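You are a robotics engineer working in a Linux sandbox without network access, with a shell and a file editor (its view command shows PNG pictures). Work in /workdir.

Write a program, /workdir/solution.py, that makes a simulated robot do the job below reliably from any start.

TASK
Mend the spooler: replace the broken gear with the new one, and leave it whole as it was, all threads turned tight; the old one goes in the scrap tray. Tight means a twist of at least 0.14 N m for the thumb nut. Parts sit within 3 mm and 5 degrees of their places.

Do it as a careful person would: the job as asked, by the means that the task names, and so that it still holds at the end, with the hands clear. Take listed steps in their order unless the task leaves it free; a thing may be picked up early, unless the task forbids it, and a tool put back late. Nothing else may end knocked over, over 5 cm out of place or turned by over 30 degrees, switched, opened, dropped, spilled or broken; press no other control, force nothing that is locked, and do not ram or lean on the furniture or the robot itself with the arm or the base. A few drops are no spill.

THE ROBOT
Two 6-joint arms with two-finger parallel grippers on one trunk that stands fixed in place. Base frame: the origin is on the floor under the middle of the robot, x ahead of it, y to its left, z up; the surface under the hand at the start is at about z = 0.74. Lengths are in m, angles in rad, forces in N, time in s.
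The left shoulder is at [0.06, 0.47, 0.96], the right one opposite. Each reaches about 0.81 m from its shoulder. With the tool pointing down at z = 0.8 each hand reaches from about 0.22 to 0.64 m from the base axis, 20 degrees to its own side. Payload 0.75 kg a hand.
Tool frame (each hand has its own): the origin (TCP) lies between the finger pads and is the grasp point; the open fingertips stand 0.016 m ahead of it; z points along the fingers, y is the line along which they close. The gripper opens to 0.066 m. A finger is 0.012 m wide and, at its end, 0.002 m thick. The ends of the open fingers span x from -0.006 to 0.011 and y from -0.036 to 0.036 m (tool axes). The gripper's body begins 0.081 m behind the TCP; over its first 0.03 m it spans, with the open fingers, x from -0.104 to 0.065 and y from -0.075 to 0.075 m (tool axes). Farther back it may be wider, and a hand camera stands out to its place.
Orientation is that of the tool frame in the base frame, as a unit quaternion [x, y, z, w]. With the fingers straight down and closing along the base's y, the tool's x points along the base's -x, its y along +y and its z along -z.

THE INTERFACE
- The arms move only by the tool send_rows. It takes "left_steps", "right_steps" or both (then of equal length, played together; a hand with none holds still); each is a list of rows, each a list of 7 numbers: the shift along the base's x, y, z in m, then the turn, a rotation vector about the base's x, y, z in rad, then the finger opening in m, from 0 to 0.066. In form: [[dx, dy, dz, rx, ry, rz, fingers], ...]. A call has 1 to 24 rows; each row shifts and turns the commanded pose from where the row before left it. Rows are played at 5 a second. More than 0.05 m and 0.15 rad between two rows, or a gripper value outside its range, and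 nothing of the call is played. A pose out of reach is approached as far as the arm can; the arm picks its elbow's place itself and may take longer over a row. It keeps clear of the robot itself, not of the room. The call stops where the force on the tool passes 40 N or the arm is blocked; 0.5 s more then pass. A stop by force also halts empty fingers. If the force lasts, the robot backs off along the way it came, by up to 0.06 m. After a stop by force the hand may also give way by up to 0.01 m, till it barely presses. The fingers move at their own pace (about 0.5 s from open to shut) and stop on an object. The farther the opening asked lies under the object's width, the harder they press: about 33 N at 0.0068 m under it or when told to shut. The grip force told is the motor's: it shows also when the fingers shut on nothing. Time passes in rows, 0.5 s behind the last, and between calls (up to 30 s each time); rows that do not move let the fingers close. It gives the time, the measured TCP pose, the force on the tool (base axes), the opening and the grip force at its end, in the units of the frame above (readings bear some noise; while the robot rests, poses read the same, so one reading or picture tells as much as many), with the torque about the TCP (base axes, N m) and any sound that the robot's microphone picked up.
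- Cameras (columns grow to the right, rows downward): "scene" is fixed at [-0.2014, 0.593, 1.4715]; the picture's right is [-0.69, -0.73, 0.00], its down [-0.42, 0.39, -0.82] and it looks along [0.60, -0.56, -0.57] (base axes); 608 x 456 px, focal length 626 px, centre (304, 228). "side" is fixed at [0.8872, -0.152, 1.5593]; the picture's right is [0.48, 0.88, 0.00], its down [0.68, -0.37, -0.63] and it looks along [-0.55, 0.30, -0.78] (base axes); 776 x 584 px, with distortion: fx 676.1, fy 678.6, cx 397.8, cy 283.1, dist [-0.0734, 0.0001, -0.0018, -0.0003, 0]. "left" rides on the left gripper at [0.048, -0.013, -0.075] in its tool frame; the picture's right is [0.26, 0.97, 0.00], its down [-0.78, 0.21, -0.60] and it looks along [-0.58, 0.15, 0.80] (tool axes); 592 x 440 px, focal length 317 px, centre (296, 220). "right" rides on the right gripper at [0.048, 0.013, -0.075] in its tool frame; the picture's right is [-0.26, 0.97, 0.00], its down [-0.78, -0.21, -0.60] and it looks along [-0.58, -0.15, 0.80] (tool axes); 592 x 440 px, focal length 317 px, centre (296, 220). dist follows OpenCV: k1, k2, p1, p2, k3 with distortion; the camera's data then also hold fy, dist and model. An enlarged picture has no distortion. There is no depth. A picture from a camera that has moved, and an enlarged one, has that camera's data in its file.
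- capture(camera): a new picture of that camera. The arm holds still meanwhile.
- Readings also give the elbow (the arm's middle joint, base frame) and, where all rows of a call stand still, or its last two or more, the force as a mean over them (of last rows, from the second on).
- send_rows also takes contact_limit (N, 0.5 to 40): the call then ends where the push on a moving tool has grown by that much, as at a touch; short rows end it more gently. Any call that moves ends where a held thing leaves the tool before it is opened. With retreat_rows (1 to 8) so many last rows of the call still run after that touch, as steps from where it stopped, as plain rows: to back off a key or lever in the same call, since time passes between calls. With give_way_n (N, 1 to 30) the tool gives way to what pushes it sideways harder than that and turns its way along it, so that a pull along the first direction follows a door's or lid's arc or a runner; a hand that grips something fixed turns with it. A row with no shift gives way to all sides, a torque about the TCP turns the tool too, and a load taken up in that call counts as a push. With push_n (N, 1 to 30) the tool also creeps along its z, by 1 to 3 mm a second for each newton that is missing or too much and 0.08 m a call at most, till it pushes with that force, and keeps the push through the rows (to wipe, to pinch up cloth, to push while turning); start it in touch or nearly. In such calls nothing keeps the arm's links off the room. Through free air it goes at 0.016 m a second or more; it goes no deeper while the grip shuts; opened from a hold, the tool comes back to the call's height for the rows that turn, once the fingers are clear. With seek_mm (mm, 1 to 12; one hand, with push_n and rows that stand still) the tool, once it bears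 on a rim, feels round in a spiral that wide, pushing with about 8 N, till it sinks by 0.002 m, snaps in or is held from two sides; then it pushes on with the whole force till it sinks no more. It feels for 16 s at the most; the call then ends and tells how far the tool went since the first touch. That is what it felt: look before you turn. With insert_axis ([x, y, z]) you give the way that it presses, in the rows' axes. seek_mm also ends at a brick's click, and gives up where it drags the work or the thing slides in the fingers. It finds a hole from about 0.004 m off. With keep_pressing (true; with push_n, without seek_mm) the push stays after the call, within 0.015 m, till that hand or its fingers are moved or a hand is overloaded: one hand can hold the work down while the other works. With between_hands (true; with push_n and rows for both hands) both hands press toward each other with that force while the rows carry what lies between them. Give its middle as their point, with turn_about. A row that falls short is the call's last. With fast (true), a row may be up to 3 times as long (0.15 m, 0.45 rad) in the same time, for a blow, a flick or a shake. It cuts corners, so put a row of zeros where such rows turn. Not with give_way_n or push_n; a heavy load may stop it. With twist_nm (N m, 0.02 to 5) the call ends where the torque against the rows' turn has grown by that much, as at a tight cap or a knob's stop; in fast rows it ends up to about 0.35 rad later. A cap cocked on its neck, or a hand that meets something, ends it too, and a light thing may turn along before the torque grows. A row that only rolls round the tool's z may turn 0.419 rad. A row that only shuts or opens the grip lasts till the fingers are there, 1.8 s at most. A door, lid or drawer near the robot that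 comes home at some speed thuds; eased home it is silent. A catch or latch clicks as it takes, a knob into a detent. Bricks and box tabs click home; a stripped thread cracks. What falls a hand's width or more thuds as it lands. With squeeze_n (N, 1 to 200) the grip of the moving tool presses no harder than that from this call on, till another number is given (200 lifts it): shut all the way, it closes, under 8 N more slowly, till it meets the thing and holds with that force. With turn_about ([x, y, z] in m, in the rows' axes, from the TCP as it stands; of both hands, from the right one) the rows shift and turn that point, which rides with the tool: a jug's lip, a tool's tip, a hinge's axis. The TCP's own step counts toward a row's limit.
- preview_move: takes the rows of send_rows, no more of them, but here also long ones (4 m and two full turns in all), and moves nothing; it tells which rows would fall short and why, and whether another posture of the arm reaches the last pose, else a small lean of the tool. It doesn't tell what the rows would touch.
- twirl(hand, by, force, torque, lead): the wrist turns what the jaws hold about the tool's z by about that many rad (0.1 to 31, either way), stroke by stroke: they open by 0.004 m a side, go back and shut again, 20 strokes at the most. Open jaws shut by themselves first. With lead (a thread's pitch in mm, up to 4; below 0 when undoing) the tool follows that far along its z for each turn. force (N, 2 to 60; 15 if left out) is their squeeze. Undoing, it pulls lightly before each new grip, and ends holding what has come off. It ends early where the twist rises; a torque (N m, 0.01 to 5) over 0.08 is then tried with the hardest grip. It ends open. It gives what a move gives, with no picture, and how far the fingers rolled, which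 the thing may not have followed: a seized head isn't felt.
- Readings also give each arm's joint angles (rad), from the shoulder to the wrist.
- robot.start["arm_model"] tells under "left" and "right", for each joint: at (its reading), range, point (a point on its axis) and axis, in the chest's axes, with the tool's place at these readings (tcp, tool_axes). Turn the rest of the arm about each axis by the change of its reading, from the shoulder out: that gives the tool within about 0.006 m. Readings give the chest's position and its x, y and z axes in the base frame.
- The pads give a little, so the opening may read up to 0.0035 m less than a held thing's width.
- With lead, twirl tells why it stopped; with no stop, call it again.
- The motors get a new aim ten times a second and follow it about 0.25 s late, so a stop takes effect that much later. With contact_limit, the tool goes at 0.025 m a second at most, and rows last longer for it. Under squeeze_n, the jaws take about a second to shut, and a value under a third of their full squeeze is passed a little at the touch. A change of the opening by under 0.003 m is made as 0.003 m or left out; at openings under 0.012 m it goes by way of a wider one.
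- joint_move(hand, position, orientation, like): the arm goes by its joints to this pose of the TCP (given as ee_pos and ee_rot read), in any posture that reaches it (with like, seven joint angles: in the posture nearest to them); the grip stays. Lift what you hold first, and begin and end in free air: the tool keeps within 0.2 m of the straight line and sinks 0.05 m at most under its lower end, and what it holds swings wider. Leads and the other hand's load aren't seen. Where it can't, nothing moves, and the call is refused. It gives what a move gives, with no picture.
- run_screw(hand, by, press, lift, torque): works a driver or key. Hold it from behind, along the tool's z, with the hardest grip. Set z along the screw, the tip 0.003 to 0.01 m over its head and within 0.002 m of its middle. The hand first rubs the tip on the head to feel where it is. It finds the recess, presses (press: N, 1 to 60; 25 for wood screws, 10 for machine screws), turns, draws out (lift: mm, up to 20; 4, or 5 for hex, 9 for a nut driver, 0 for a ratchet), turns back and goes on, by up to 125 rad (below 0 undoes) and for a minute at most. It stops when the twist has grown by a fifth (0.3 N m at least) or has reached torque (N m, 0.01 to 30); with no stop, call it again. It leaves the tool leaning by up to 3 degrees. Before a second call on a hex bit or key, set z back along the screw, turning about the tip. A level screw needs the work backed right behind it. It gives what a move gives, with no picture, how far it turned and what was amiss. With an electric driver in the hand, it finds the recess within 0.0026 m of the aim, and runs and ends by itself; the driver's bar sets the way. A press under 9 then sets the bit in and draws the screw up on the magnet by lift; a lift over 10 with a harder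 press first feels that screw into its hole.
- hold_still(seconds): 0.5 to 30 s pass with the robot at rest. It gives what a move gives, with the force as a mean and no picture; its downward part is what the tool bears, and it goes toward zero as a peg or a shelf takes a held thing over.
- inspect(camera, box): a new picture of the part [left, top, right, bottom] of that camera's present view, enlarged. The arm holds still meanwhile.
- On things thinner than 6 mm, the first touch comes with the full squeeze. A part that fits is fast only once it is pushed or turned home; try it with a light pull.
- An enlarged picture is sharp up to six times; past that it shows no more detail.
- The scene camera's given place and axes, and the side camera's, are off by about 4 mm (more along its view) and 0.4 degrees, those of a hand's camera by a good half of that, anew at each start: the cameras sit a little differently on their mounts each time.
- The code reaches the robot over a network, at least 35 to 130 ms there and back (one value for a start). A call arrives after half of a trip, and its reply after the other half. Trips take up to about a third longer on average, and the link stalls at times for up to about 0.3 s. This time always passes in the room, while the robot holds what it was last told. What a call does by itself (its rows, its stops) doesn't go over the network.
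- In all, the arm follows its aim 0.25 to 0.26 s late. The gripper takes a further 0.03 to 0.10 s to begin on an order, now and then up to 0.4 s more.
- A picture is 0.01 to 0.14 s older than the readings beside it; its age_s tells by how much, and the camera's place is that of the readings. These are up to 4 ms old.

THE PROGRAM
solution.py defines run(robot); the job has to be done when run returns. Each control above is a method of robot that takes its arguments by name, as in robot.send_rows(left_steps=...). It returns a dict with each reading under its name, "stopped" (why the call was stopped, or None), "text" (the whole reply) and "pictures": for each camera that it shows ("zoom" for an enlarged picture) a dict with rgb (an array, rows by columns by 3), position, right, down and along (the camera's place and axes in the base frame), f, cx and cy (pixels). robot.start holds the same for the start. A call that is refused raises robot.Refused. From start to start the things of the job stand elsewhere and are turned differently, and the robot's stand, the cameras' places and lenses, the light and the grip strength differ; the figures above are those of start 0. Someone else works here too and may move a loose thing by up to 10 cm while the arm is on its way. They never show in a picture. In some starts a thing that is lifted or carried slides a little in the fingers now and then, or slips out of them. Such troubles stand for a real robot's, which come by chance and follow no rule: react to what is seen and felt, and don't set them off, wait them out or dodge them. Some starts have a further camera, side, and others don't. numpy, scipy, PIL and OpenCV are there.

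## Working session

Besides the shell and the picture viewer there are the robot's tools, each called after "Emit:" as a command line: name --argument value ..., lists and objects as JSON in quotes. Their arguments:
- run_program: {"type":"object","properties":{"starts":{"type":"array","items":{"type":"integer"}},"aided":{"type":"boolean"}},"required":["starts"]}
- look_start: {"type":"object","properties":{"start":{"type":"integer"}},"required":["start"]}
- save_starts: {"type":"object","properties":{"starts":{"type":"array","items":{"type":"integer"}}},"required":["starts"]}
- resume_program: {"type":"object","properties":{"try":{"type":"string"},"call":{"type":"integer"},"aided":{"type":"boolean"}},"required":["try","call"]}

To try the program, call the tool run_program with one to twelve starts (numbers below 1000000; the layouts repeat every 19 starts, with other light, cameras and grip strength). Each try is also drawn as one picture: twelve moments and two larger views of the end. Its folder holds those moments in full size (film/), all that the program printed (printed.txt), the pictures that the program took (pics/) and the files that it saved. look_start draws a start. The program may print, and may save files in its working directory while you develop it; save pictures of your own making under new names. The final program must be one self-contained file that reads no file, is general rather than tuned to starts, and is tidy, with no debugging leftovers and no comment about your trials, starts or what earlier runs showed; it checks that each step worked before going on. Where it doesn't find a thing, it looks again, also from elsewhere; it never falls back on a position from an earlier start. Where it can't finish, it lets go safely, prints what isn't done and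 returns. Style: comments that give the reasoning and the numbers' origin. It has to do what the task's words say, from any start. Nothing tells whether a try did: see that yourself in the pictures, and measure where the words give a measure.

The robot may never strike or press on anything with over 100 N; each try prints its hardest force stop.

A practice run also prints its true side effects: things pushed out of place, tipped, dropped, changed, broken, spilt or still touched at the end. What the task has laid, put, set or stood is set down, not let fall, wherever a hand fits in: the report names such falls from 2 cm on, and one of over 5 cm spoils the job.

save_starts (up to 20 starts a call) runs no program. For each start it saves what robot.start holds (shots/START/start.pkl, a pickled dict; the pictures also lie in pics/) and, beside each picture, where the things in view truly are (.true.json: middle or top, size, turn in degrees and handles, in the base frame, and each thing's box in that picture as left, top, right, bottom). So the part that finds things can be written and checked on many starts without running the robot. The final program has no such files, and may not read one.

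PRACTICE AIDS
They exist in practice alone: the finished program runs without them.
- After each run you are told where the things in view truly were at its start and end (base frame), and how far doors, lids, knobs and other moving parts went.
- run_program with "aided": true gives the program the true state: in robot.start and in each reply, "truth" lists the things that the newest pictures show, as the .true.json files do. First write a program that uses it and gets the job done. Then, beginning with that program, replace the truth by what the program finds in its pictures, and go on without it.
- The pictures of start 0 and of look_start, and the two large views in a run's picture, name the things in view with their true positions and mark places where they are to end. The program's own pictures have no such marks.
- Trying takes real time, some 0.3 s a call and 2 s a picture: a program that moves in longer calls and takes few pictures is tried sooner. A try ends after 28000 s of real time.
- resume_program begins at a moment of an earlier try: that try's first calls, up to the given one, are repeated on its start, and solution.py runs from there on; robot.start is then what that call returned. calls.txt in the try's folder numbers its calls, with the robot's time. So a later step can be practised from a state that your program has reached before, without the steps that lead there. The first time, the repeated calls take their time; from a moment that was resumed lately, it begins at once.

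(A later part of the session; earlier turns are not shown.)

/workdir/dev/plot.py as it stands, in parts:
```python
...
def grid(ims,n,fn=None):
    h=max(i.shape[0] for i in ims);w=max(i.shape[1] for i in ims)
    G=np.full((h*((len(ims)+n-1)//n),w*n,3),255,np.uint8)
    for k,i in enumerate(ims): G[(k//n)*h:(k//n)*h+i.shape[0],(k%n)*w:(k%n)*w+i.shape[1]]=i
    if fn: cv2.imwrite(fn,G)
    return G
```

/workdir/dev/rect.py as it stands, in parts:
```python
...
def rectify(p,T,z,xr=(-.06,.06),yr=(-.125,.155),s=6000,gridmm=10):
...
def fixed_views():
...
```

View /tmp/a.png

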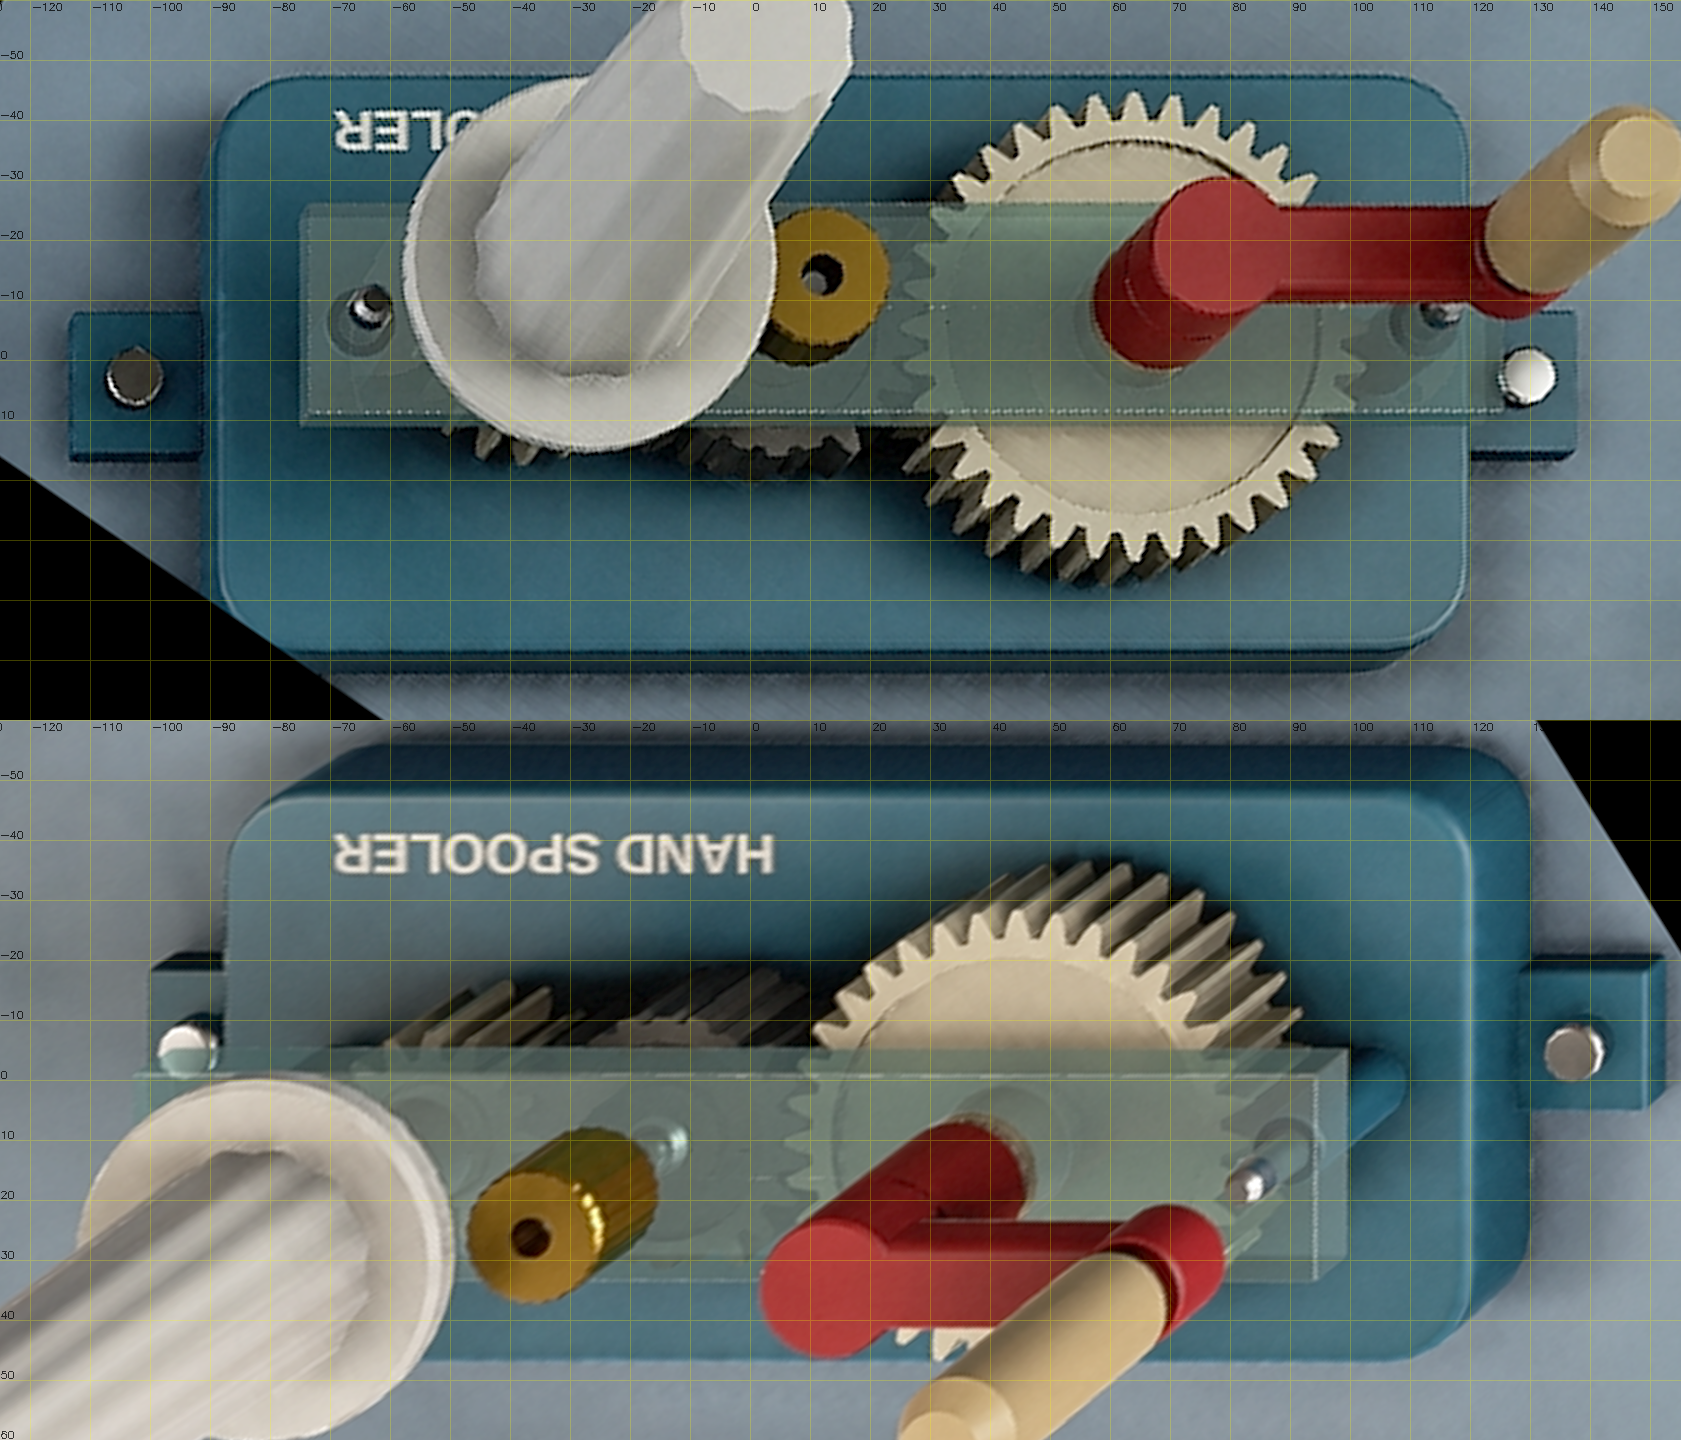

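```bash
cd /workdir; cat >> dev/rect.py <<'E'
def side_T(T):
    # frame whose z=0 plane is the object's x=0 plane; columns = y, rows = -z
    M=np.eye(4);M[:3,:3]=np.array([[0,0,-1],[0,1,0],[1,0,0.]])
    return M@T
E
python3 - <<'E'
import sys;sys.path.insert(0,'dev')
from rect import *
V=fixed_views()
p,T,S=V[4]
a=rectify(S[1],side_T(T),0,(-.1,0.0),(0.0,.145),9000,5)
b=rectify(S[2],side_T(T),0,(-.145,0.0),(-.105,.03),7000,5)
cv2.imwrite('/tmp/a.png',a);cv2.imwrite('/tmp/b.png',b)
grid([cv2.resize(V[i][2][3]['rgb'][...,::-1],(776,584)) for i in (3,4,5,0)],2,'/tmp/c.png')
E
```

```text
(no output)
```

View /tmp/a.png

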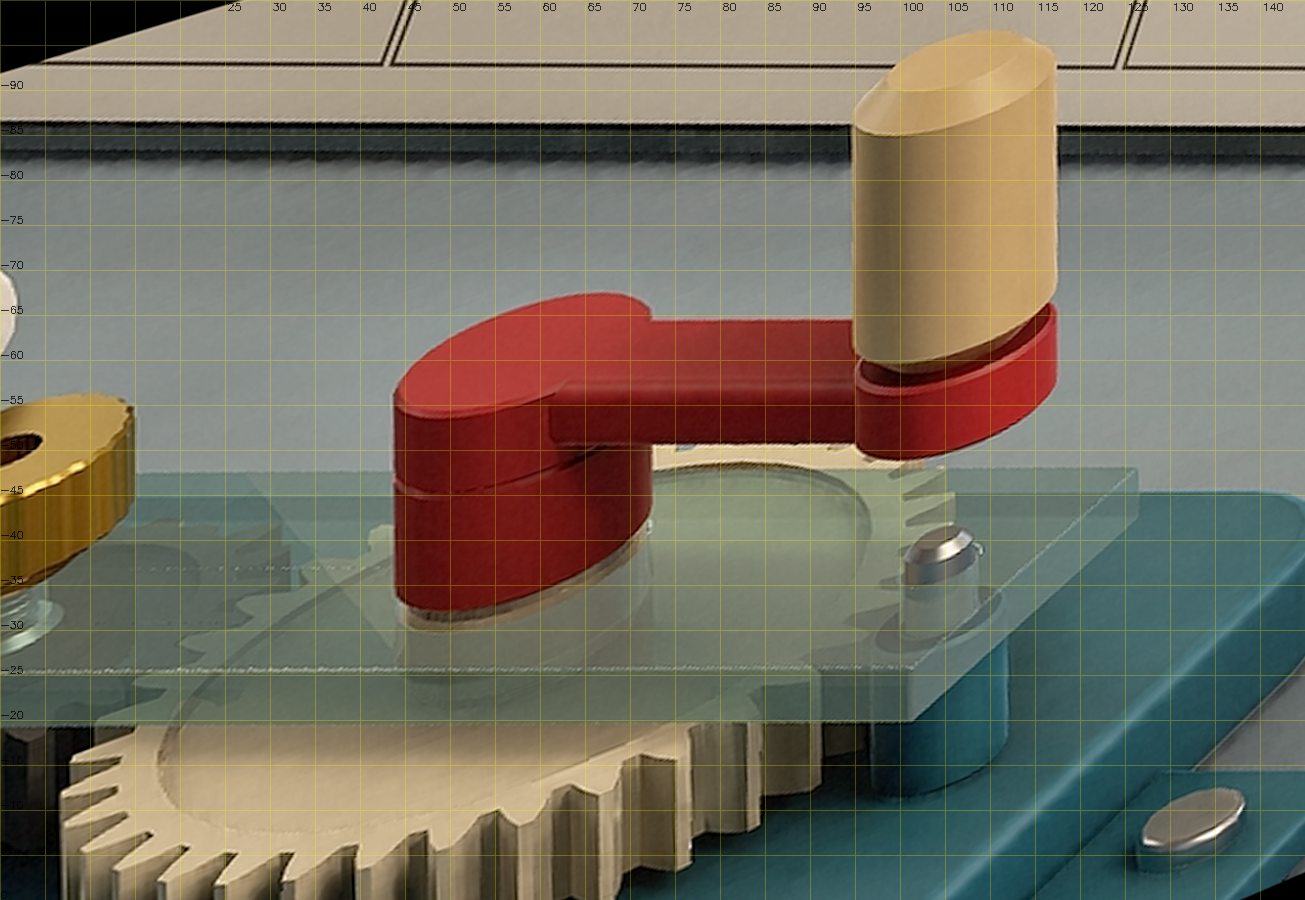

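View /tmp/b.png

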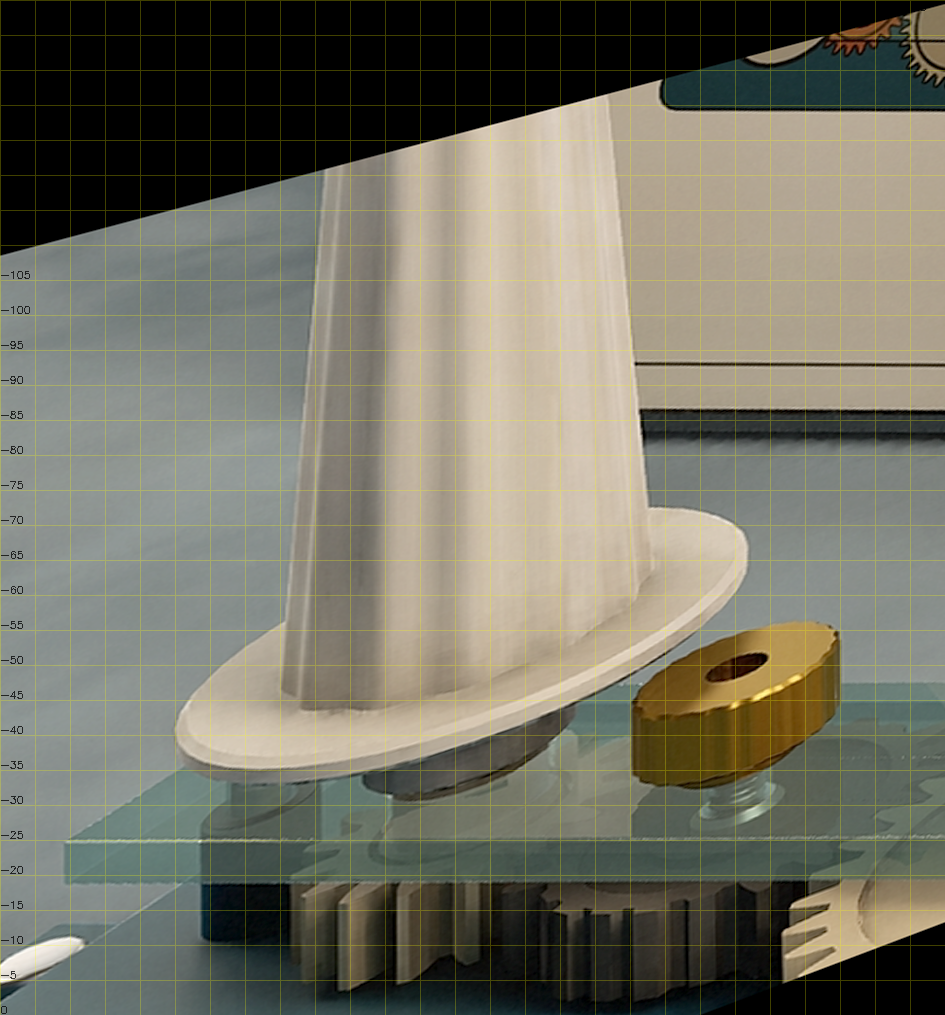

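View /tmp/c.png

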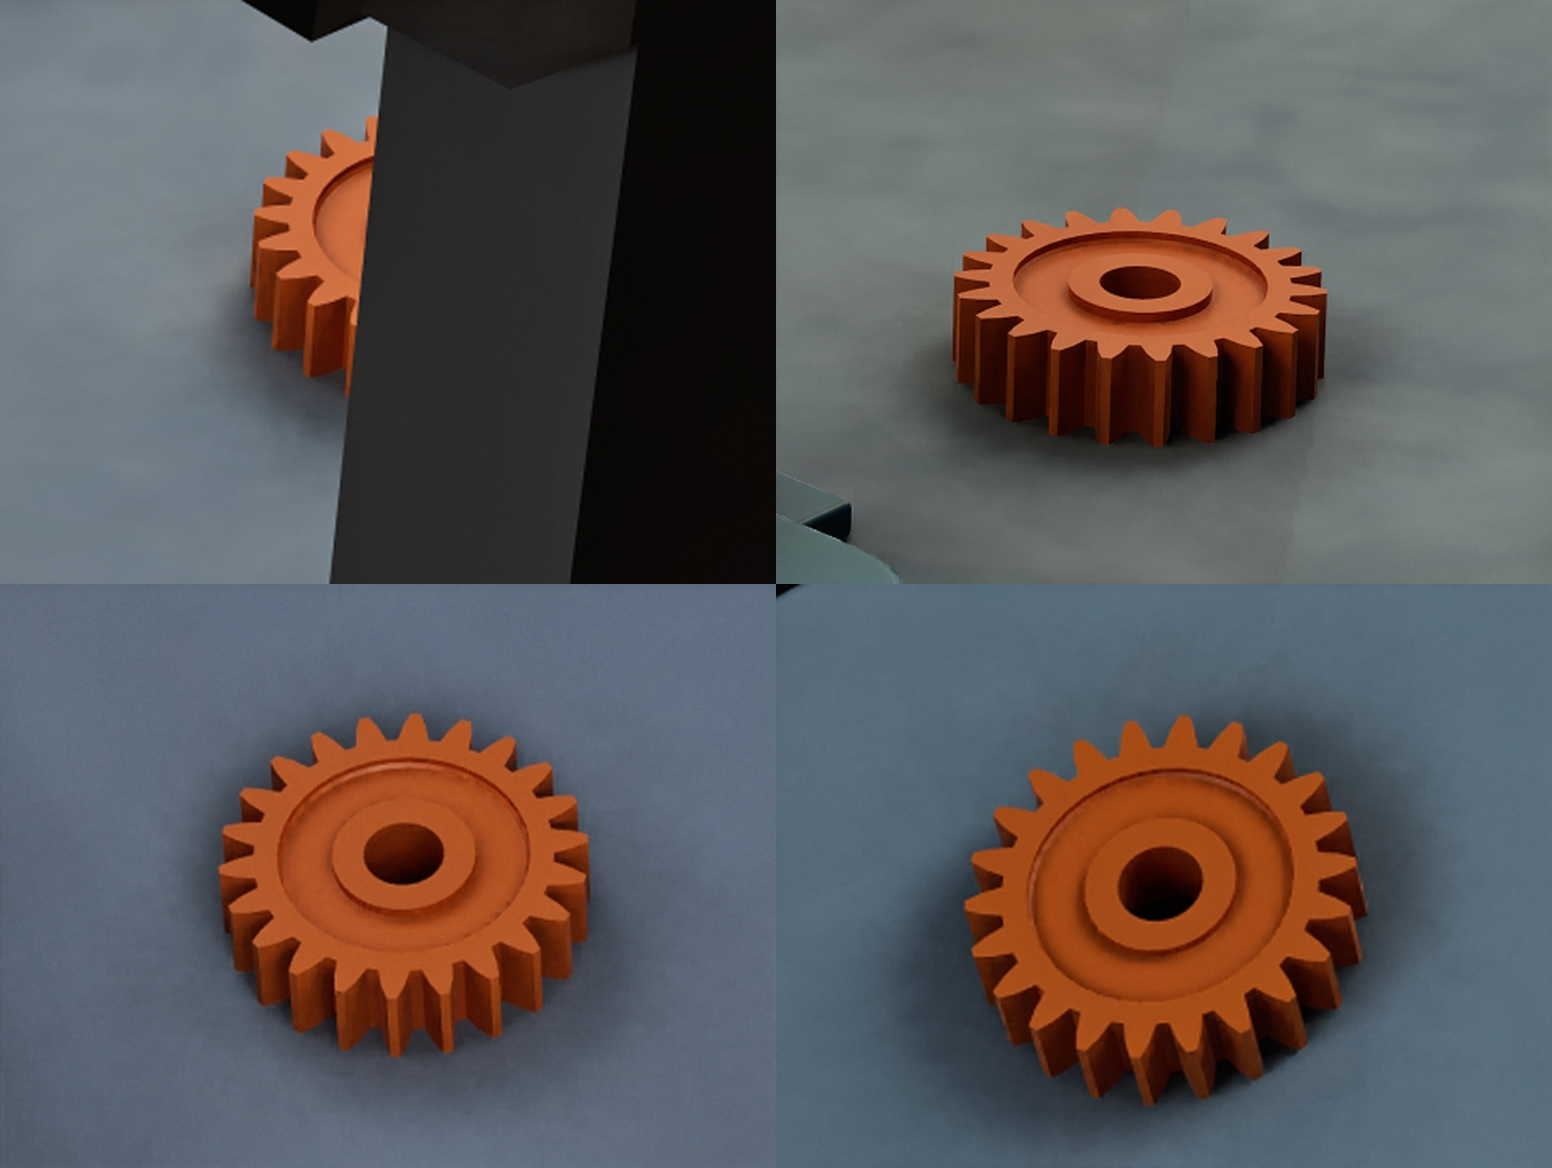

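```bash
cd /workdir; python3 - <<'E'
import sys;sys.path.insert(0,'dev')
from rect import *
V=fixed_views()
p,T,S=V[3]
a=rectify(S[2],T,0.014,(-.046,-0.030),(-.074,.008),20000,2)
p,T,S=V[5]
b=rectify(S[2],T,0.014,(-.046,-0.030),(-.074,.008),20000,2)
grid([a,b],1,'/tmp/a.png')
ims=[]
for h in ('left','right'):
    A=np.array([pickle.load(open(f'shots/{s}/start.pkl','rb'))['pictures'][h]['rgb'] for s in range(19)]).astype(float)
    m=(A.max(3)<45).mean(0)
    ims.append(cv2.cvtColor(np.uint8(255-255*m),cv2.COLOR_GRAY2BGR))
    ims.append(np.uint8(255*(A[5][...,::-1]/255)**0.45))
grid(ims,2,'/tmp/b.png')
E
```

```text
(no output)
```

View /tmp/a.png

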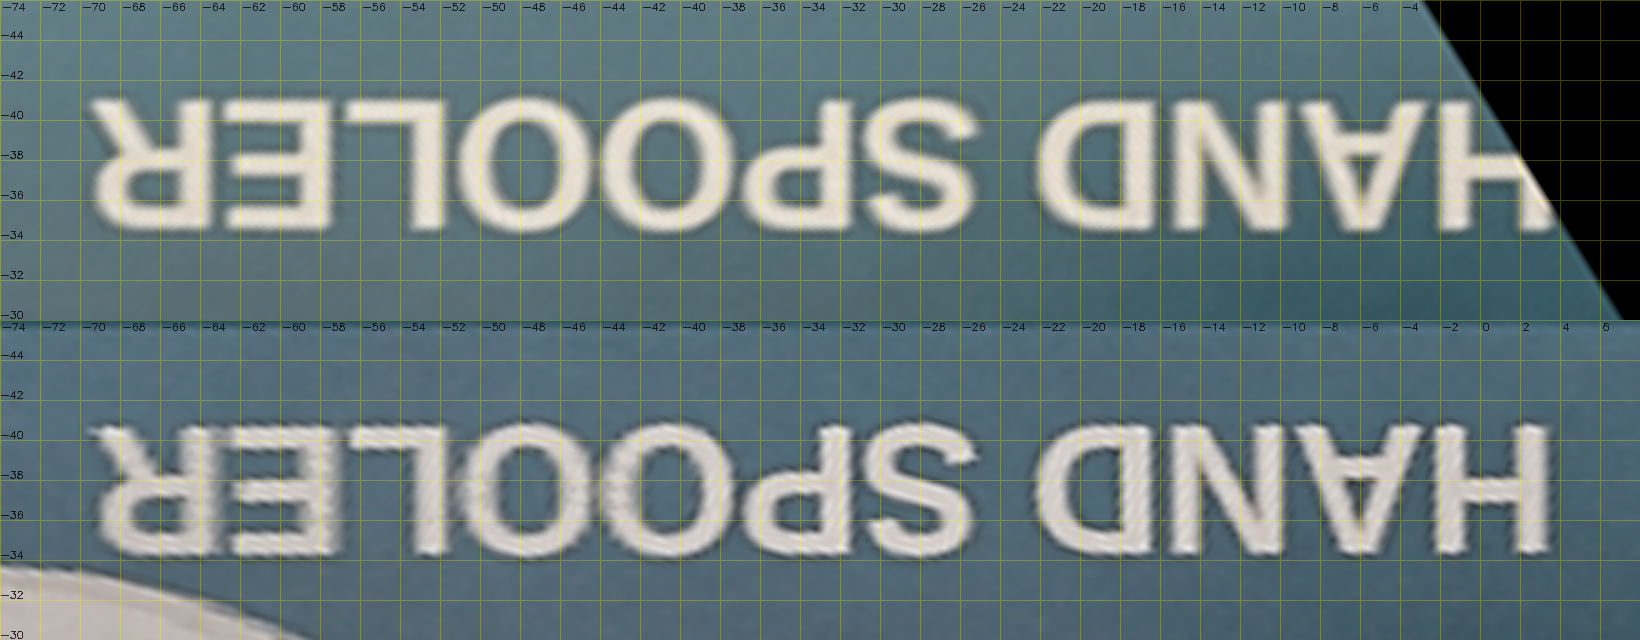

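View /tmp/b.png

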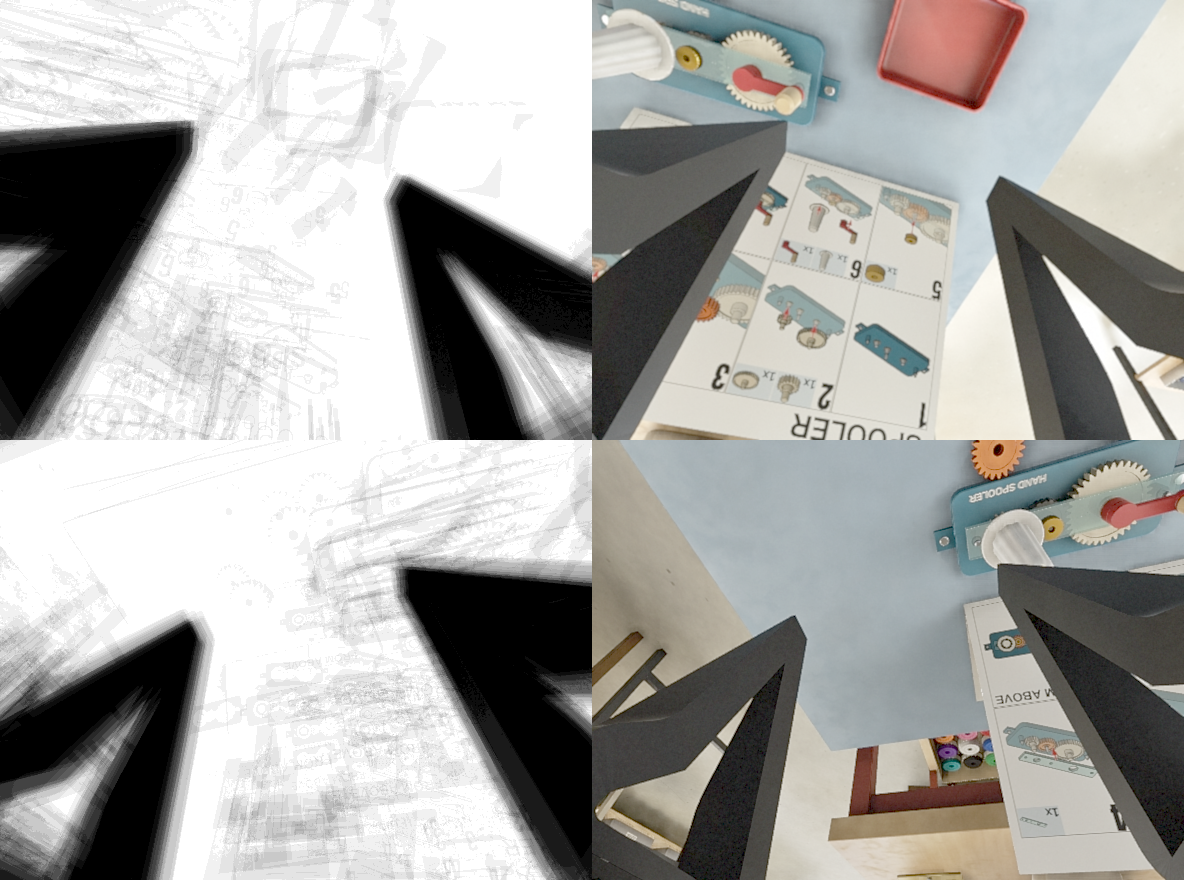

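```bash
cd /workdir; mkdir -p src; cat > src/a_geom.py <<'E'
import cv2
import numpy as np
from scipy.spatial.transform import Rotation

MM = 0.001
DEG = np.pi / 180
UP = np.array([0.0, 0.0, 1.0])


# ---------------------------------------------------------------- poses (4 x 4 matrices)

def rot(vector):
    return Rotation.from_rotvec(vector).as_matrix()


def rotvec(matrix):
    return Rotation.from_matrix(matrix).as_rotvec()


def pose(R=np.eye(3), p=(0, 0, 0)):
    T = np.eye(4)
    T[:3, :3], T[:3, 3] = R, p
    return T


def shift(x=0.0, y=0.0, z=0.0):
    return pose(p=(x, y, z))


def spin(x=0.0, y=0.0, z=0.0):
    return pose(rot([x, y, z]))


def inv(T):
    return pose(T[:3, :3].T, -T[:3, :3].T @ T[:3, 3])


def apply(T, points):
    return np.asarray(points, float) @ T[:3, :3].T + T[:3, 3]


def nudged(T, step):
    """T shifted by step[:3] and turned about its own origin by step[3:], in the outer axes."""
    return pose(rot(step[3:]) @ T[:3, :3], T[:3, 3] + step[:3])


def gap(A, B):
    """The step that nudges B to A."""
    return np.r_[A[:3, 3] - B[:3, 3], rotvec(A[:3, :3] @ B[:3, :3].T)]


def norm(v):
    return np.linalg.norm(v, axis=-1)


def unit(v):
    return v / np.maximum(norm(v), 1e-12)[..., None]


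def wrap(angle, period=2 * np.pi):
    return (angle + period / 2) % period - period / 2


def yaw_of(T):
    return np.arctan2(T[1, 0] - T[0, 1], T[0, 0] + T[1, 1])


def lean_of(T):
    return np.arccos(np.clip(T[2, 2], -1, 1))


def swing(a, b):
    """The shortest rotation from direction a to direction b."""
    axis = np.cross(a, b)
    return rot(unit(axis) * np.arctan2(norm(axis), a @ b))


E
cat > src/b_mesh.py <<'E'
# ---------------------------------------------------------------- shapes of the things

# Typical RGB of each surface where it faces up. Only the direction of the contrast between two
# surfaces is used, so the light and the colour cast matter little.
PAINTS = {"table": (105, 122, 145), "teal": (35, 80, 102), "cream": (200, 185, 160),
          "white": (200, 195, 195), "red": (150, 32, 36), "wood": (195, 155, 110),
          "brass": (140, 95, 20), "orange": (185, 80, 35), "grey": (62, 60, 62),
          "steel": (120, 120, 125), "glass": (110, 138, 135), "black": (18, 18, 18)}
PAINT_INDEX = {name: i for i, name in enumerate(PAINTS)}
PAINT_RGB = np.array(list(PAINTS.values()), float)


class Mesh:
    """Flat four-sided faces, and the edges between them."""

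    def __init__(self, quads, paint, edges, sides):
        self.quads, self.paint, self.edges, self.sides = quads, paint, edges, sides
        self.normals = unit(np.cross(quads[:, 2] - quads[:, 0], quads[:, 3] - quads[:, 1]))
        bend = (self.normals[sides[:, 0]] * self.normals[sides[:, 1]]).sum(1)
        self.sharp = bend < np.cos(32 * DEG)

    def __add__(self, other):
        return Mesh(np.r_[self.quads, other.quads], np.r_[self.paint, other.paint],
                    np.r_[self.edges, other.edges], np.r_[self.sides, other.sides + len(self.quads)])

    def moved(self, T):
        return Mesh(apply(T, self.quads), self.paint, apply(T, self.edges), self.sides)


def joined(meshes):
    return sum(meshes[1:], meshes[0])


def loft(rings, paint):
    """A skin over rings of points (mm). The rings run anticlockwise, and follow each other
    outward along the underside, up the flank and inward along the top."""
    a = np.array(rings, float) * MM
    b = np.roll(a, -1, axis=1)
    face = np.arange((len(a) - 1) * a.shape[1]).reshape(len(a) - 1, -1)
    quads = np.stack([a[:-1], b[:-1], b[1:], a[1:]], 2).reshape(-1, 4, 3)
    edges = np.r_[np.stack([a[1:-1], b[1:-1]], 2).reshape(-1, 2, 3),
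                  np.stack([a[:-1], a[1:]], 2).reshape(-1, 2, 3)]
    sides = np.r_[np.stack([face[:-1], face[1:]], 2).reshape(-1, 2),
                  np.stack([np.roll(face, 1, axis=1), face], 2).reshape(-1, 2)]
    return Mesh(quads, np.full(len(quads), PAINT_INDEX[paint]), edges, sides)


def ring(radius, z, y=0.0, angles=np.arange(40) * 9 * DEG):
    return np.c_[radius * np.cos(angles), y + radius * np.sin(angles), np.full(len(angles), z)]


def lathe(profile, paint, y=0.0):
    """A turned body from its (radius, height) profile."""
    return loft([ring(r, z, y) for r, z in profile], paint)


def rounded(x, y0, y1, corner, z):
    """A rectangle from -x to x and y0 to y1 with round corners."""
    arc = np.linspace(0, 90 * DEG, 7 if corner else 1)
    centres = [(x - corner, y1 - corner), (corner - x, y1 - corner),
               (corner - x, y0 + corner), (x - corner, y0 + corner)]
    return np.concatenate([ring(corner, z, cy, arc + k * 90 * DEG) + (cx, 0, 0)
                           for k, (cx, cy) in enumerate(centres)])


def capped(rings, paint):
    """A solid from its rings, closed at both ends."""
    ends = [np.broadcast_to(np.mean(r, 0), np.shape(r)) for r in (rings[0], rings[-1])]
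    return loft([ends[0], *rings, ends[1]], paint)


def block(x, y0, y1, z0, z1, paint, corner=0.0):
    return capped([rounded(x, y0, y1, corner, z) for z in (z0, z1)], paint)


def gear(teeth, under, top, paint, tip=2.0):
    """A module 2 gear, 12 mm thick, with a tooth on its x axis. under and top are the turned
    profiles of its two faces."""
    half = np.array([-1.95, -1.5, -0.6, 0.6, 1.5, 1.95])
    radii = teeth + np.minimum([-2.5, 0, 2, 2, 0, -2.5], tip)
    angles = (np.arange(teeth)[:, None] * 2 * np.pi / teeth + half / radii).ravel()
    profile = [*under, (np.tile(radii, teeth), 0), (np.tile(radii, teeth), 12), *top]
    return loft([ring(r, z, angles=angles) for r, z in profile], paint)


def stroke(points, z, width=1.3):
    """A pen line through (x, y) points."""
    points = np.array(points, float)
    ends = unit(np.diff(points, axis=0))
    along = unit(np.r_[ends[:1], ends[1:] + ends[:-1], ends[-1:]])
    side = np.c_[along[:, 1], -along[:, 0]] * width / 2
    middle = np.r_[points, points[::-1]]
    outline = middle + np.r_[side, -side[::-1]]
    return loft([np.c_[p, np.full(len(p), h)] for p, h in
                 ((outline, z), (outline, z + 0.02), (middle, z + 0.02))], "white")


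E
cat > src/c_vision.py <<'E'
# ---------------------------------------------------------------- fitting a shape to a picture

# Brightness and two opponent colours; colour counts more, since shadows change brightness alone.
OPPONENT = np.array([[0.25, 0.35, 0.15], [1.0, -1.0, 0.0], [0.0, -1.0, 1.0]]).T


class View:
    """One picture. Poses in it are given in the camera's axes (right, down, along)."""

    def __init__(self, picture):
        self.rgb = picture["rgb"]
        self.f = picture["f"]
        self.centre = np.array([picture["cx"], picture["cy"]]) - 0.5
        self.size = np.array(self.rgb.shape[1::-1])
        axes = np.array([picture["right"], picture["down"], picture["along"]]).T
        self.camera = pose(Rotation.from_matrix(axes).as_matrix(), picture["position"])
        self.tones = self.rgb.astype(np.float32) @ OPPONENT.astype(np.float32)

    def project(self, points):
        return points[..., :2] / np.maximum(points[..., 2:], 1e-3) * self.f + self.centre

    def rays(self, pixels):
        flat = (np.asarray(pixels, float) - self.centre) / self.f
        return np.concatenate([flat, np.ones_like(flat[..., :1])], -1)

    def holds(self, pixels, margin=0):
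        return ((pixels > margin) & (pixels < self.size - 1 - margin)).all(-1)


def sample(image, pixels):
    pixels = pixels.astype(np.float32)
    return cv2.remap(image, pixels[..., 0], pixels[..., 1], cv2.INTER_LINEAR,
                     borderMode=cv2.BORDER_REPLICATE)


def cast(view, scene, pixels):
    """Depth and index of the nearest face of the scene at each pixel (inf and -1 for none)."""
    faces = np.flatnonzero(((scene.normals * scene.quads[:, 0]).sum(1) < 0)
                           & (scene.quads[..., 2].min(1) > 2 * MM))
    corners = view.project(scene.quads[faces]).astype(np.float32)
    low, high, p = corners.min(1), corners.max(1), pixels.astype(np.float32)
    i, j = np.nonzero((p[:, :1] >= low[:, 0]) & (p[:, :1] <= high[:, 0])
                      & (p[:, 1:] >= low[:, 1]) & (p[:, 1:] <= high[:, 1]))
    a = corners[j] - p[i, None]
    b = np.roll(a, -1, axis=1)
    inside = (a[..., 0] * b[..., 1] - a[..., 1] * b[..., 0] <= 1e-3).all(1)
    i, j = i[inside], faces[j[inside]]
    reach = ((scene.normals[j] * scene.quads[j, 0]).sum(1)
             / np.minimum((scene.normals[j] * view.rays(pixels[i])).sum(1), -1e-9))
    order = np.argsort(-reach)
    depth, face = np.full(len(pixels), np.inf), np.full(len(pixels), -1)
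    depth[i[order]], face[i[order]] = reach[order], j[order]
    return depth, face


class Outline:
    """Points on the edges of a mesh that show in a view, each with the edge's direction and the
    contrast expected across it. around is what else stands in the view, up is the world's up."""

    def __init__(self, view, mesh, T, around=None, up=None, count=900):
        self.view = view
        body = mesh.moved(T)
        scene = body if around is None else body + around
        front = ((body.normals * body.quads[:, 0]).sum(1) < 0)[body.sides]
        drawn = (front[:, 0] != front[:, 1]) | (front[:, 0] & body.sharp)
        edge = np.flatnonzero(drawn & (body.edges[..., 2].min(1) > 10 * MM))
        ends = view.project(body.edges[edge])
        near = ((ends.max(1) > 0) & (ends.min(1) < view.size)).all(1)
        edge, length = edge[near], norm(ends[near, 1] - ends[near, 0])
        run = np.r_[0, np.cumsum(length)]
        marks = np.arange(0.5, run[-1], max(2.0, run[-1] / (2 * count)))
        k = np.searchsorted(run, marks) - 1
        edge, part = edge[k], (marks - run[k]) / length[k]
        self.edge, self.part = edge, part
        self.along = mesh.edges[edge, 1] - mesh.edges[edge, 0]
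        self.points = mesh.edges[edge, 0] + part[:, None] * self.along

        seen, pixels, across = self.placed(T)
        depth, face = cast(view, scene, np.r_[pixels + 0.6 * across, pixels - 0.6 * across])
        depth, face = depth.reshape(2, -1), face.reshape(2, -1)
        # Upright faces get about half the light of level ones.
        up = -view.camera[2, :3] if up is None else up
        light = np.where(face < 0, 1.0, 0.62 + 0.38 * np.clip(scene.normals[face] @ up, -0.5, 1))
        paint = np.where(face < 0, PAINT_INDEX["table"], scene.paint[face])
        tone = PAINT_RGB[paint] * light[..., None] @ OPPONENT
        contrast = tone[0] - tone[1]
        self.contrast = unit(contrast)
        self.paints = paint.T
        free = depth.min(0) > seen[:, 2] - 1.5 * MM - 3 * seen[:, 2] / view.f
        self.keep(free & view.holds(pixels, 3) & (norm(contrast) > 14))

    def keep(self, which):
        for name in ("edge", "part", "along", "points", "contrast", "paints"):
            setattr(self, name, getattr(self, name)[which])

    def placed(self, T):
        """The points in the camera's axes, their pixels and the edge normals in the picture."""
        seen = apply(T, self.points)
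        pixels = self.view.project(seen)
        tangent = unit(self.view.project(seen + 1e-3 * self.along @ T[:3, :3].T) - pixels)
        return seen, pixels, np.c_[-tangent[:, 1], tangent[:, 0]]

    def search(self, T, reach):
        """Look across each edge for the three best steps of the expected contrast."""
        _, self.pixels, self.across = self.placed(T)
        offsets = np.arange(-reach - 2, reach + 2.1, 0.5)
        tangent = np.c_[self.across[:, 1], -self.across[:, 0]]
        lines = self.pixels[:, None] + offsets[:, None] * self.across[:, None]
        tones = sum(sample(self.view.tones, lines + s * tangent[:, None]) for s in (-1, 0, 1)) / 3
        tones = cv2.GaussianBlur(tones, (7, 1), 1.4)
        step = tones[:, 4:] - tones[:, :-4]
        score = (step * self.contrast[:, None]).sum(2)
        score -= 0.4 * np.sqrt(np.maximum((step ** 2).sum(2) - score ** 2, 0))
        left, mid, right = score[:, :-2], score[:, 1:-1], score[:, 2:]
        peaks = np.where((mid > left) & (mid >= right) & (mid > 4), mid, 0)
        best = np.argsort(-peaks, axis=1)[:, :3]
        left, mid, right, peaks = (np.take_along_axis(v, best, 1) for v in (left, mid, right, peaks))
        fine = 0.25 * (right - left) / np.maximum(2 * mid - left - right, 1e-6)
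        self.found = offsets[3:-3][best] + np.clip(fine, -0.25, 0.25)
        self.strength = peaks ** 2 / (peaks ** 2 + 12.0 ** 2) * peaks / np.maximum(peaks[:, :1], 1e-6)

    def misses(self, T, spread):
        """For each point: pixels to the edge found, its weight, and how a nudge of T moves it."""
        seen = apply(T, self.points)
        moved = ((self.view.project(seen) - self.pixels) * self.across).sum(1)
        miss = self.found - moved[:, None]
        weight = self.strength / (1 + (miss / spread) ** 2) ** 2
        total = weight.sum(1)
        flat = (self.across * seen[:, :2]).sum(1) / seen[:, 2]
        pull = np.c_[self.across, -flat] * self.view.f / seen[:, 2:]
        return ((weight * miss).sum(1) / np.maximum(total, 1e-9), np.minimum(total, 1),
                np.c_[pull, np.cross(seen - T[:3, 3], pull)])

    def best_shift(self, T, reach, blur):
        """The shift in pixels that lays most of the outline on edges, and how well it then fits."""
        _, pixels, across = self.placed(T)
        tones = cv2.GaussianBlur(self.view.tones, (0, 0), blur)
        slopes = np.dstack([cv2.Sobel(tones, -1, 1, 0), cv2.Sobel(tones, -1, 0, 1)]) * blur / 4
        slopes = np.pad(slopes, ((reach, reach), (reach, reach), (0, 0)))
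        wanted = np.c_[self.contrast * across[:, :1], self.contrast * across[:, 1:]]
        stride, votes = max(1, int(blur)), 0
        chosen = np.flatnonzero(self.view.holds(pixels))[::max(1, len(pixels) // 300)]
        for (x, y), w in zip(np.rint(pixels[chosen]).astype(int), wanted[chosen].astype(np.float32)):
            patch = slopes[y:y + 2 * reach + 1:stride, x:x + 2 * reach + 1:stride]
            votes = votes + np.clip(patch @ w / 25, -0.3, 1)
        if not len(chosen):
            return np.zeros(2), 0.0
        row, column = np.unravel_index(np.argmax(votes), votes.shape)
        return np.array([column, row]) * stride - reach, votes.max() / len(chosen)


class Fit:
    """A mesh's pose T in the camera's axes, with the share of its outline that lies on edges
    (support), the number of such points and the information matrix of the pose."""

    def __init__(self, views, mesh, T, prior, doubt, around=None, up=None, reaches=(8, 4, 2)):
        """The views share one camera pose. doubt is the prior's information matrix."""
        base = min(view.f for view in views)
        for reach in reaches:
            self.outlines = [Outline(view, mesh, T, around, up) for view in views]
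            self.outlines = [o for o in self.outlines if len(o.points) > 5]
            scales = [np.sqrt(o.view.f / base) for o in self.outlines]
            for outline, scale in zip(self.outlines, scales):
                outline.search(T, np.ceil(reach * scale) + 1)
            for spread in np.geomspace(reach, max(reach / 3, 1.0), 5):
                self.information, pull = doubt.copy(), doubt @ gap(prior, T)
                for outline, scale in zip(self.outlines, scales):
                    miss, weight, jacobian = outline.misses(T, spread * scale)
                    # Neighbouring points err alike, so each counts as if good to about 2 pixels.
                    weight = weight / (2 * spread * scale) ** 2
                    self.information += jacobian.T @ (jacobian * weight[:, None])
                    pull += jacobian.T @ (weight * miss)
                T = nudged(T, np.linalg.solve(self.information, pull))
        self.T = T
        hits = np.concatenate([[0]] + [o.misses(T, 1.5 * s)[1] for o, s in zip(self.outlines, scales)])
        self.support, self.count = hits.mean(), hits.sum()


def doubt_of(metres, radians, axes=np.eye(3)):
    """An information matrix from standard deviations along and about the given axes."""
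    both = np.kron(np.eye(2), axes)
    spread = np.r_[np.broadcast_to(metres, 3), np.broadcast_to(radians, 3)]
    return both @ np.diag(spread ** -2.0) @ both.T


def search(view, mesh, T, reach, around=None, up=None, rolls=(0,), blur=2.0):
    """T turned about the camera so that the outline lies on edges, within reach pixels."""
    outline = Outline(view, mesh, T, around, up)
    if len(outline.points) < 20:
        return T, 0.0
    middle = unit(apply(T, outline.points).mean(0))
    found = []
    for roll in rolls:
        rolled = pose(rot(middle * roll)) @ T
        offset, score = outline.best_shift(rolled, int(reach), blur)
        aim = unit(view.rays(view.project(middle) + offset))
        found.append((pose(swing(middle, aim)) @ rolled, score))
    return max(found, key=lambda f: f[1])


E
cat > dev/models.py <<'E'
P0=dict(px=48,py0=-89,py1=121,pc=14,pz=14,pf=1.2,tx=-37.6,ty=0.,ts=1.0,tz=14.,
  tabx=12,taby0=-111,taby1=143,tabz=4,scr0=-100,scr1=132,scrr=4.8,scrz=6.5,
  postr=6,pinr=3,piny0=-68,piny1=104,pinz=40,gz=16,cgy=58,sgy=-38,cgrec=30.3,
  hubr=11,hubz=60,knoby=48,knobr=9,knobz0=25,knobz=54,knobc=3,armx=7.5,armz0=15.5,armz1=22,bossr=9,
  flr=29.5,flz0=13,flz1=16,c0=20,c1=14,cz=96,chub=11.5,nutr=11.3,nutz=13,nuth=3.3,nutc=2,
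  cgph=0.,sgph=0.,
  fa0=6,ft0=2,fz0=16,fa1=18,ft1=25,fb1=18,fx0=0.)
def letters(P):
    top,bot,mid=3.2,-3.2,0.15
    ar=np.linspace(-90,90,7)*DEG
    bowl=lambda y,x0,x1,w:[(x0,y)]+[((x0+x1)/2+(x1-x0)/2*np.sin(a),y-w+ (x1-x0)/2*0.9*(1-np.cos(a))) for a in ar]+[(x1,y)]
    L=[[(bot,y),(top,y)] for y in (2.65,-1.4,-10.45,-14.7,-17.1,-32.2,-52.6,-58.25,-64.3)]
    L+=[[(mid,2.65),(mid,-1.4)],[(bot,-3.35),(top,-5.6)],[(bot,-8.3),(top,-6.1)],[(top-.3,-10.9),(bot+.3,-14.3)],
        [(-2.7,-52.6),(-2.7,-56.7)],[(-2.7,-58.25),(-2.7,-62.8)],[(0,-58.25),(0,-62.4)],[(2.7,-58.25),(2.7,-62.6)],[(-.4,-66.6),(bot,-68.6)]]
    L+=[bowl(-17.1,-2.7,2.7,4.45),bowl(-32.2,-0.5,2.7,3.95),bowl(-64.3,-0.3,2.7,4.2)]
    a=np.linspace(0,2*np.pi,17)
    L+=[np.c_[2.75*np.cos(a),y+2.62*np.sin(a)] for y in (-40.65,-47.7)]
    return joined([stroke(np.array(l)*P['ts']+[P['tx'],P['ty']],P['tz'],1.2) for l in L])
def m_base(P):
    f=P['pf']
    plate=capped([rounded(P['px']-i,P['py0']+i,P['py1']-i,P['pc']-i,z) for i,z in ((0,0),(0,P['pz']-f),(f,P['pz']))],'teal')
    M=[plate,letters(P),block(P['tabx'],P['taby0'],P['py0'],0,P['tabz'],'teal'),block(P['tabx'],P['py1'],P['taby1'],0,P['tabz'],'teal')]
    for y in (P['piny0'],P['piny1']):
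        M+=[lathe([(P['postr'],14),(P['postr'],30),(0,30)],'teal',y),lathe([(P['pinr'],30),(P['pinr'],P['pinz']-1),(P['pinr']-1,P['pinz']),(0,P['pinz'])],'steel',y)]
    M+=[gear(36,[(0,0)],[(P['cgrec'],12),(P['cgrec'],10.5),(10,10.5),(10,22),(0,22)],'cream').moved(shift(0,P['cgy']*MM,P['gz']*MM)@spin(z=P['cgph']*DEG))]
    M+=[gear(16,[(0,0)],[(10,12),(10,22),(0,22)],'cream').moved(shift(0,P['sgy']*MM,P['gz']*MM)@spin(z=P['sgph']*DEG))]
    return joined(M)
def m_crank(P):
    r,k,y,c=P['hubr'],P['knobr'],P['knoby'],P['knobc'];h=P['hubz']-38
    return joined([lathe([(0,0),(r,0),(r,h),(0,h)],'red'),block(P['armx'],0,y,P['armz0'],h-.02,'red'),
      lathe([(0,P['armz0']),(P['bossr'],P['armz0']),(P['bossr'],h),(0,h)],'red',y),
      lathe([(0,P['knobz0']),(k,P['knobz0']),(k,P['knobz']-c),(k-c,P['knobz']),(0,P['knobz'])],'wood',y)])
def m_cone(P):
    return lathe([(0,0),(P['chub'],0),(P['chub'],P['flz0']),(P['flr'],P['flz0']),(P['flr'],P['flz1']),(P['c0'],P['flz1']),(P['c1'],P['cz']),(0,P['cz'])],'white')
def m_nut(P):
    return lathe([(P['nuth'],0),(8,0),(8,P['nutc']),(P['nutr'],P['nutc']),(P['nutr'],P['nutz']),(P['nuth'],P['nutz']),(P['nuth'],0)],'brass')
def m_old(P): return gear(22,[(5.2,0)],[(5.2,12),(5.2,0)],'grey',tip=-0.5)
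def m_all(P):
    return joined([m_base(P),m_crank(P).moved(shift(0,P['cgy']*MM,38*MM)),m_cone(P).moved(shift(0,P['sgy']*MM,38*MM)),m_nut(P).moved(shift(0,0,36*MM))])
def m_fingers(P,w):
    out=[]
    for s in (1,-1):
        R=[[(-P['fa1'],0,-40),(P['fa1'],0,-40),(P['fb1'],P['ft1'],-40),(-P['fb1'],P['ft1'],-40)],
           [(-P['fa0'],0,P['fz0']),(P['fa0'],0,P['fz0']),(P['fa0'],P['ft0'],P['fz0']),(-P['fa0'],P['ft0'],P['fz0'])]]
        out.append(capped([np.array(r) for r in R],'black').moved(spin(z=np.pi*(s<0))@shift(0,w/2,0)))
    return joined(out)
E
cat > dev/dv.py <<'E'
import sys,glob,pickle,time
sys.path.insert(0,'/workdir/dev')
for f in ('src/a_geom.py','src/b_mesh.py','src/c_vision.py','dev/models.py'):
    exec(compile(open('/workdir/'+f).read(),f,'exec'))
from plot import panel,grid
np.set_printoptions(precision=3,suppress=True,linewidth=200)
def draw(view,outline,T,scale=1,gamma=0.8,img=None):
    im=np.uint8(255*(view.rgb[...,::-1]/255.)**gamma) if img is None else img
    if scale!=1 and img is None: im=cv2.resize(im,None,fx=scale,fy=scale,interpolation=cv2.INTER_CUBIC)
    im=np.ascontiguousarray(im)
    _,px,_=outline.placed(T)
    w=outline.misses(T,1.5)[1] if hasattr(outline,'found') else np.ones(len(px))
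    for p,v in zip(px,w):
        cv2.circle(im,tuple(np.int32(((p+.5)*scale-.5)*16)),13,(0,255,0) if v>0.4 else (255,0,255),-1,cv2.LINE_AA,4)
    return im
def drawfit(fit,k=0,scale=1): return draw(fit.outlines[k].view,fit.outlines[k],fit.T,scale)
def ld(pat): return pickle.load(open(sorted(glob.glob('/workdir/'+pat))[-1],'rb'))
E
cat > /tmp/t.py <<'E'
import sys;sys.path.insert(0,'/workdir/dev')
from dv import *
import rect
V=rect.fixed_views()
M=m_all(P0);print(len(M.quads))
out=[]
for p,T,S in (V[0],V[3],V[4],V[5]):
    v=View(p);T0=inv(T);t=time.time()
    f=Fit([v],M,T0,T0,doubt_of(0.005,0.005),up=T0[:3,2],reaches=(4,2))
    print(time.time()-t,f.support,f.count,gap(f.T,T0)*1000)
    out.append(drawfit(f,0,900/v.size[0]))
grid(out,2,'/tmp/a.png')
E
python3 /tmp/t.py
```

```text
3848
0.11575531959533691 0.43860484692764257 353.5155066236799 [-0.1055 -0.3492 -0.7421  0.424   0.1984 -0.2107]
0.11716771125793457 0.37758935684859385 308.1129151884526 [ 0.0165 -0.0154  3.2886 -0.0286  2.5529  1.5834]
0.09946346282958984 0.3450600953902428 279.1536171707064 [-0.5489 -0.0639  3.0294 -2.5559  0.6834  4.024 ]
0.0988008975982666 0.47662830649229654 346.98540712639186 [-0.9278 -0.0095  3.1754 -4.1342  0.8298  0.0608]
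```

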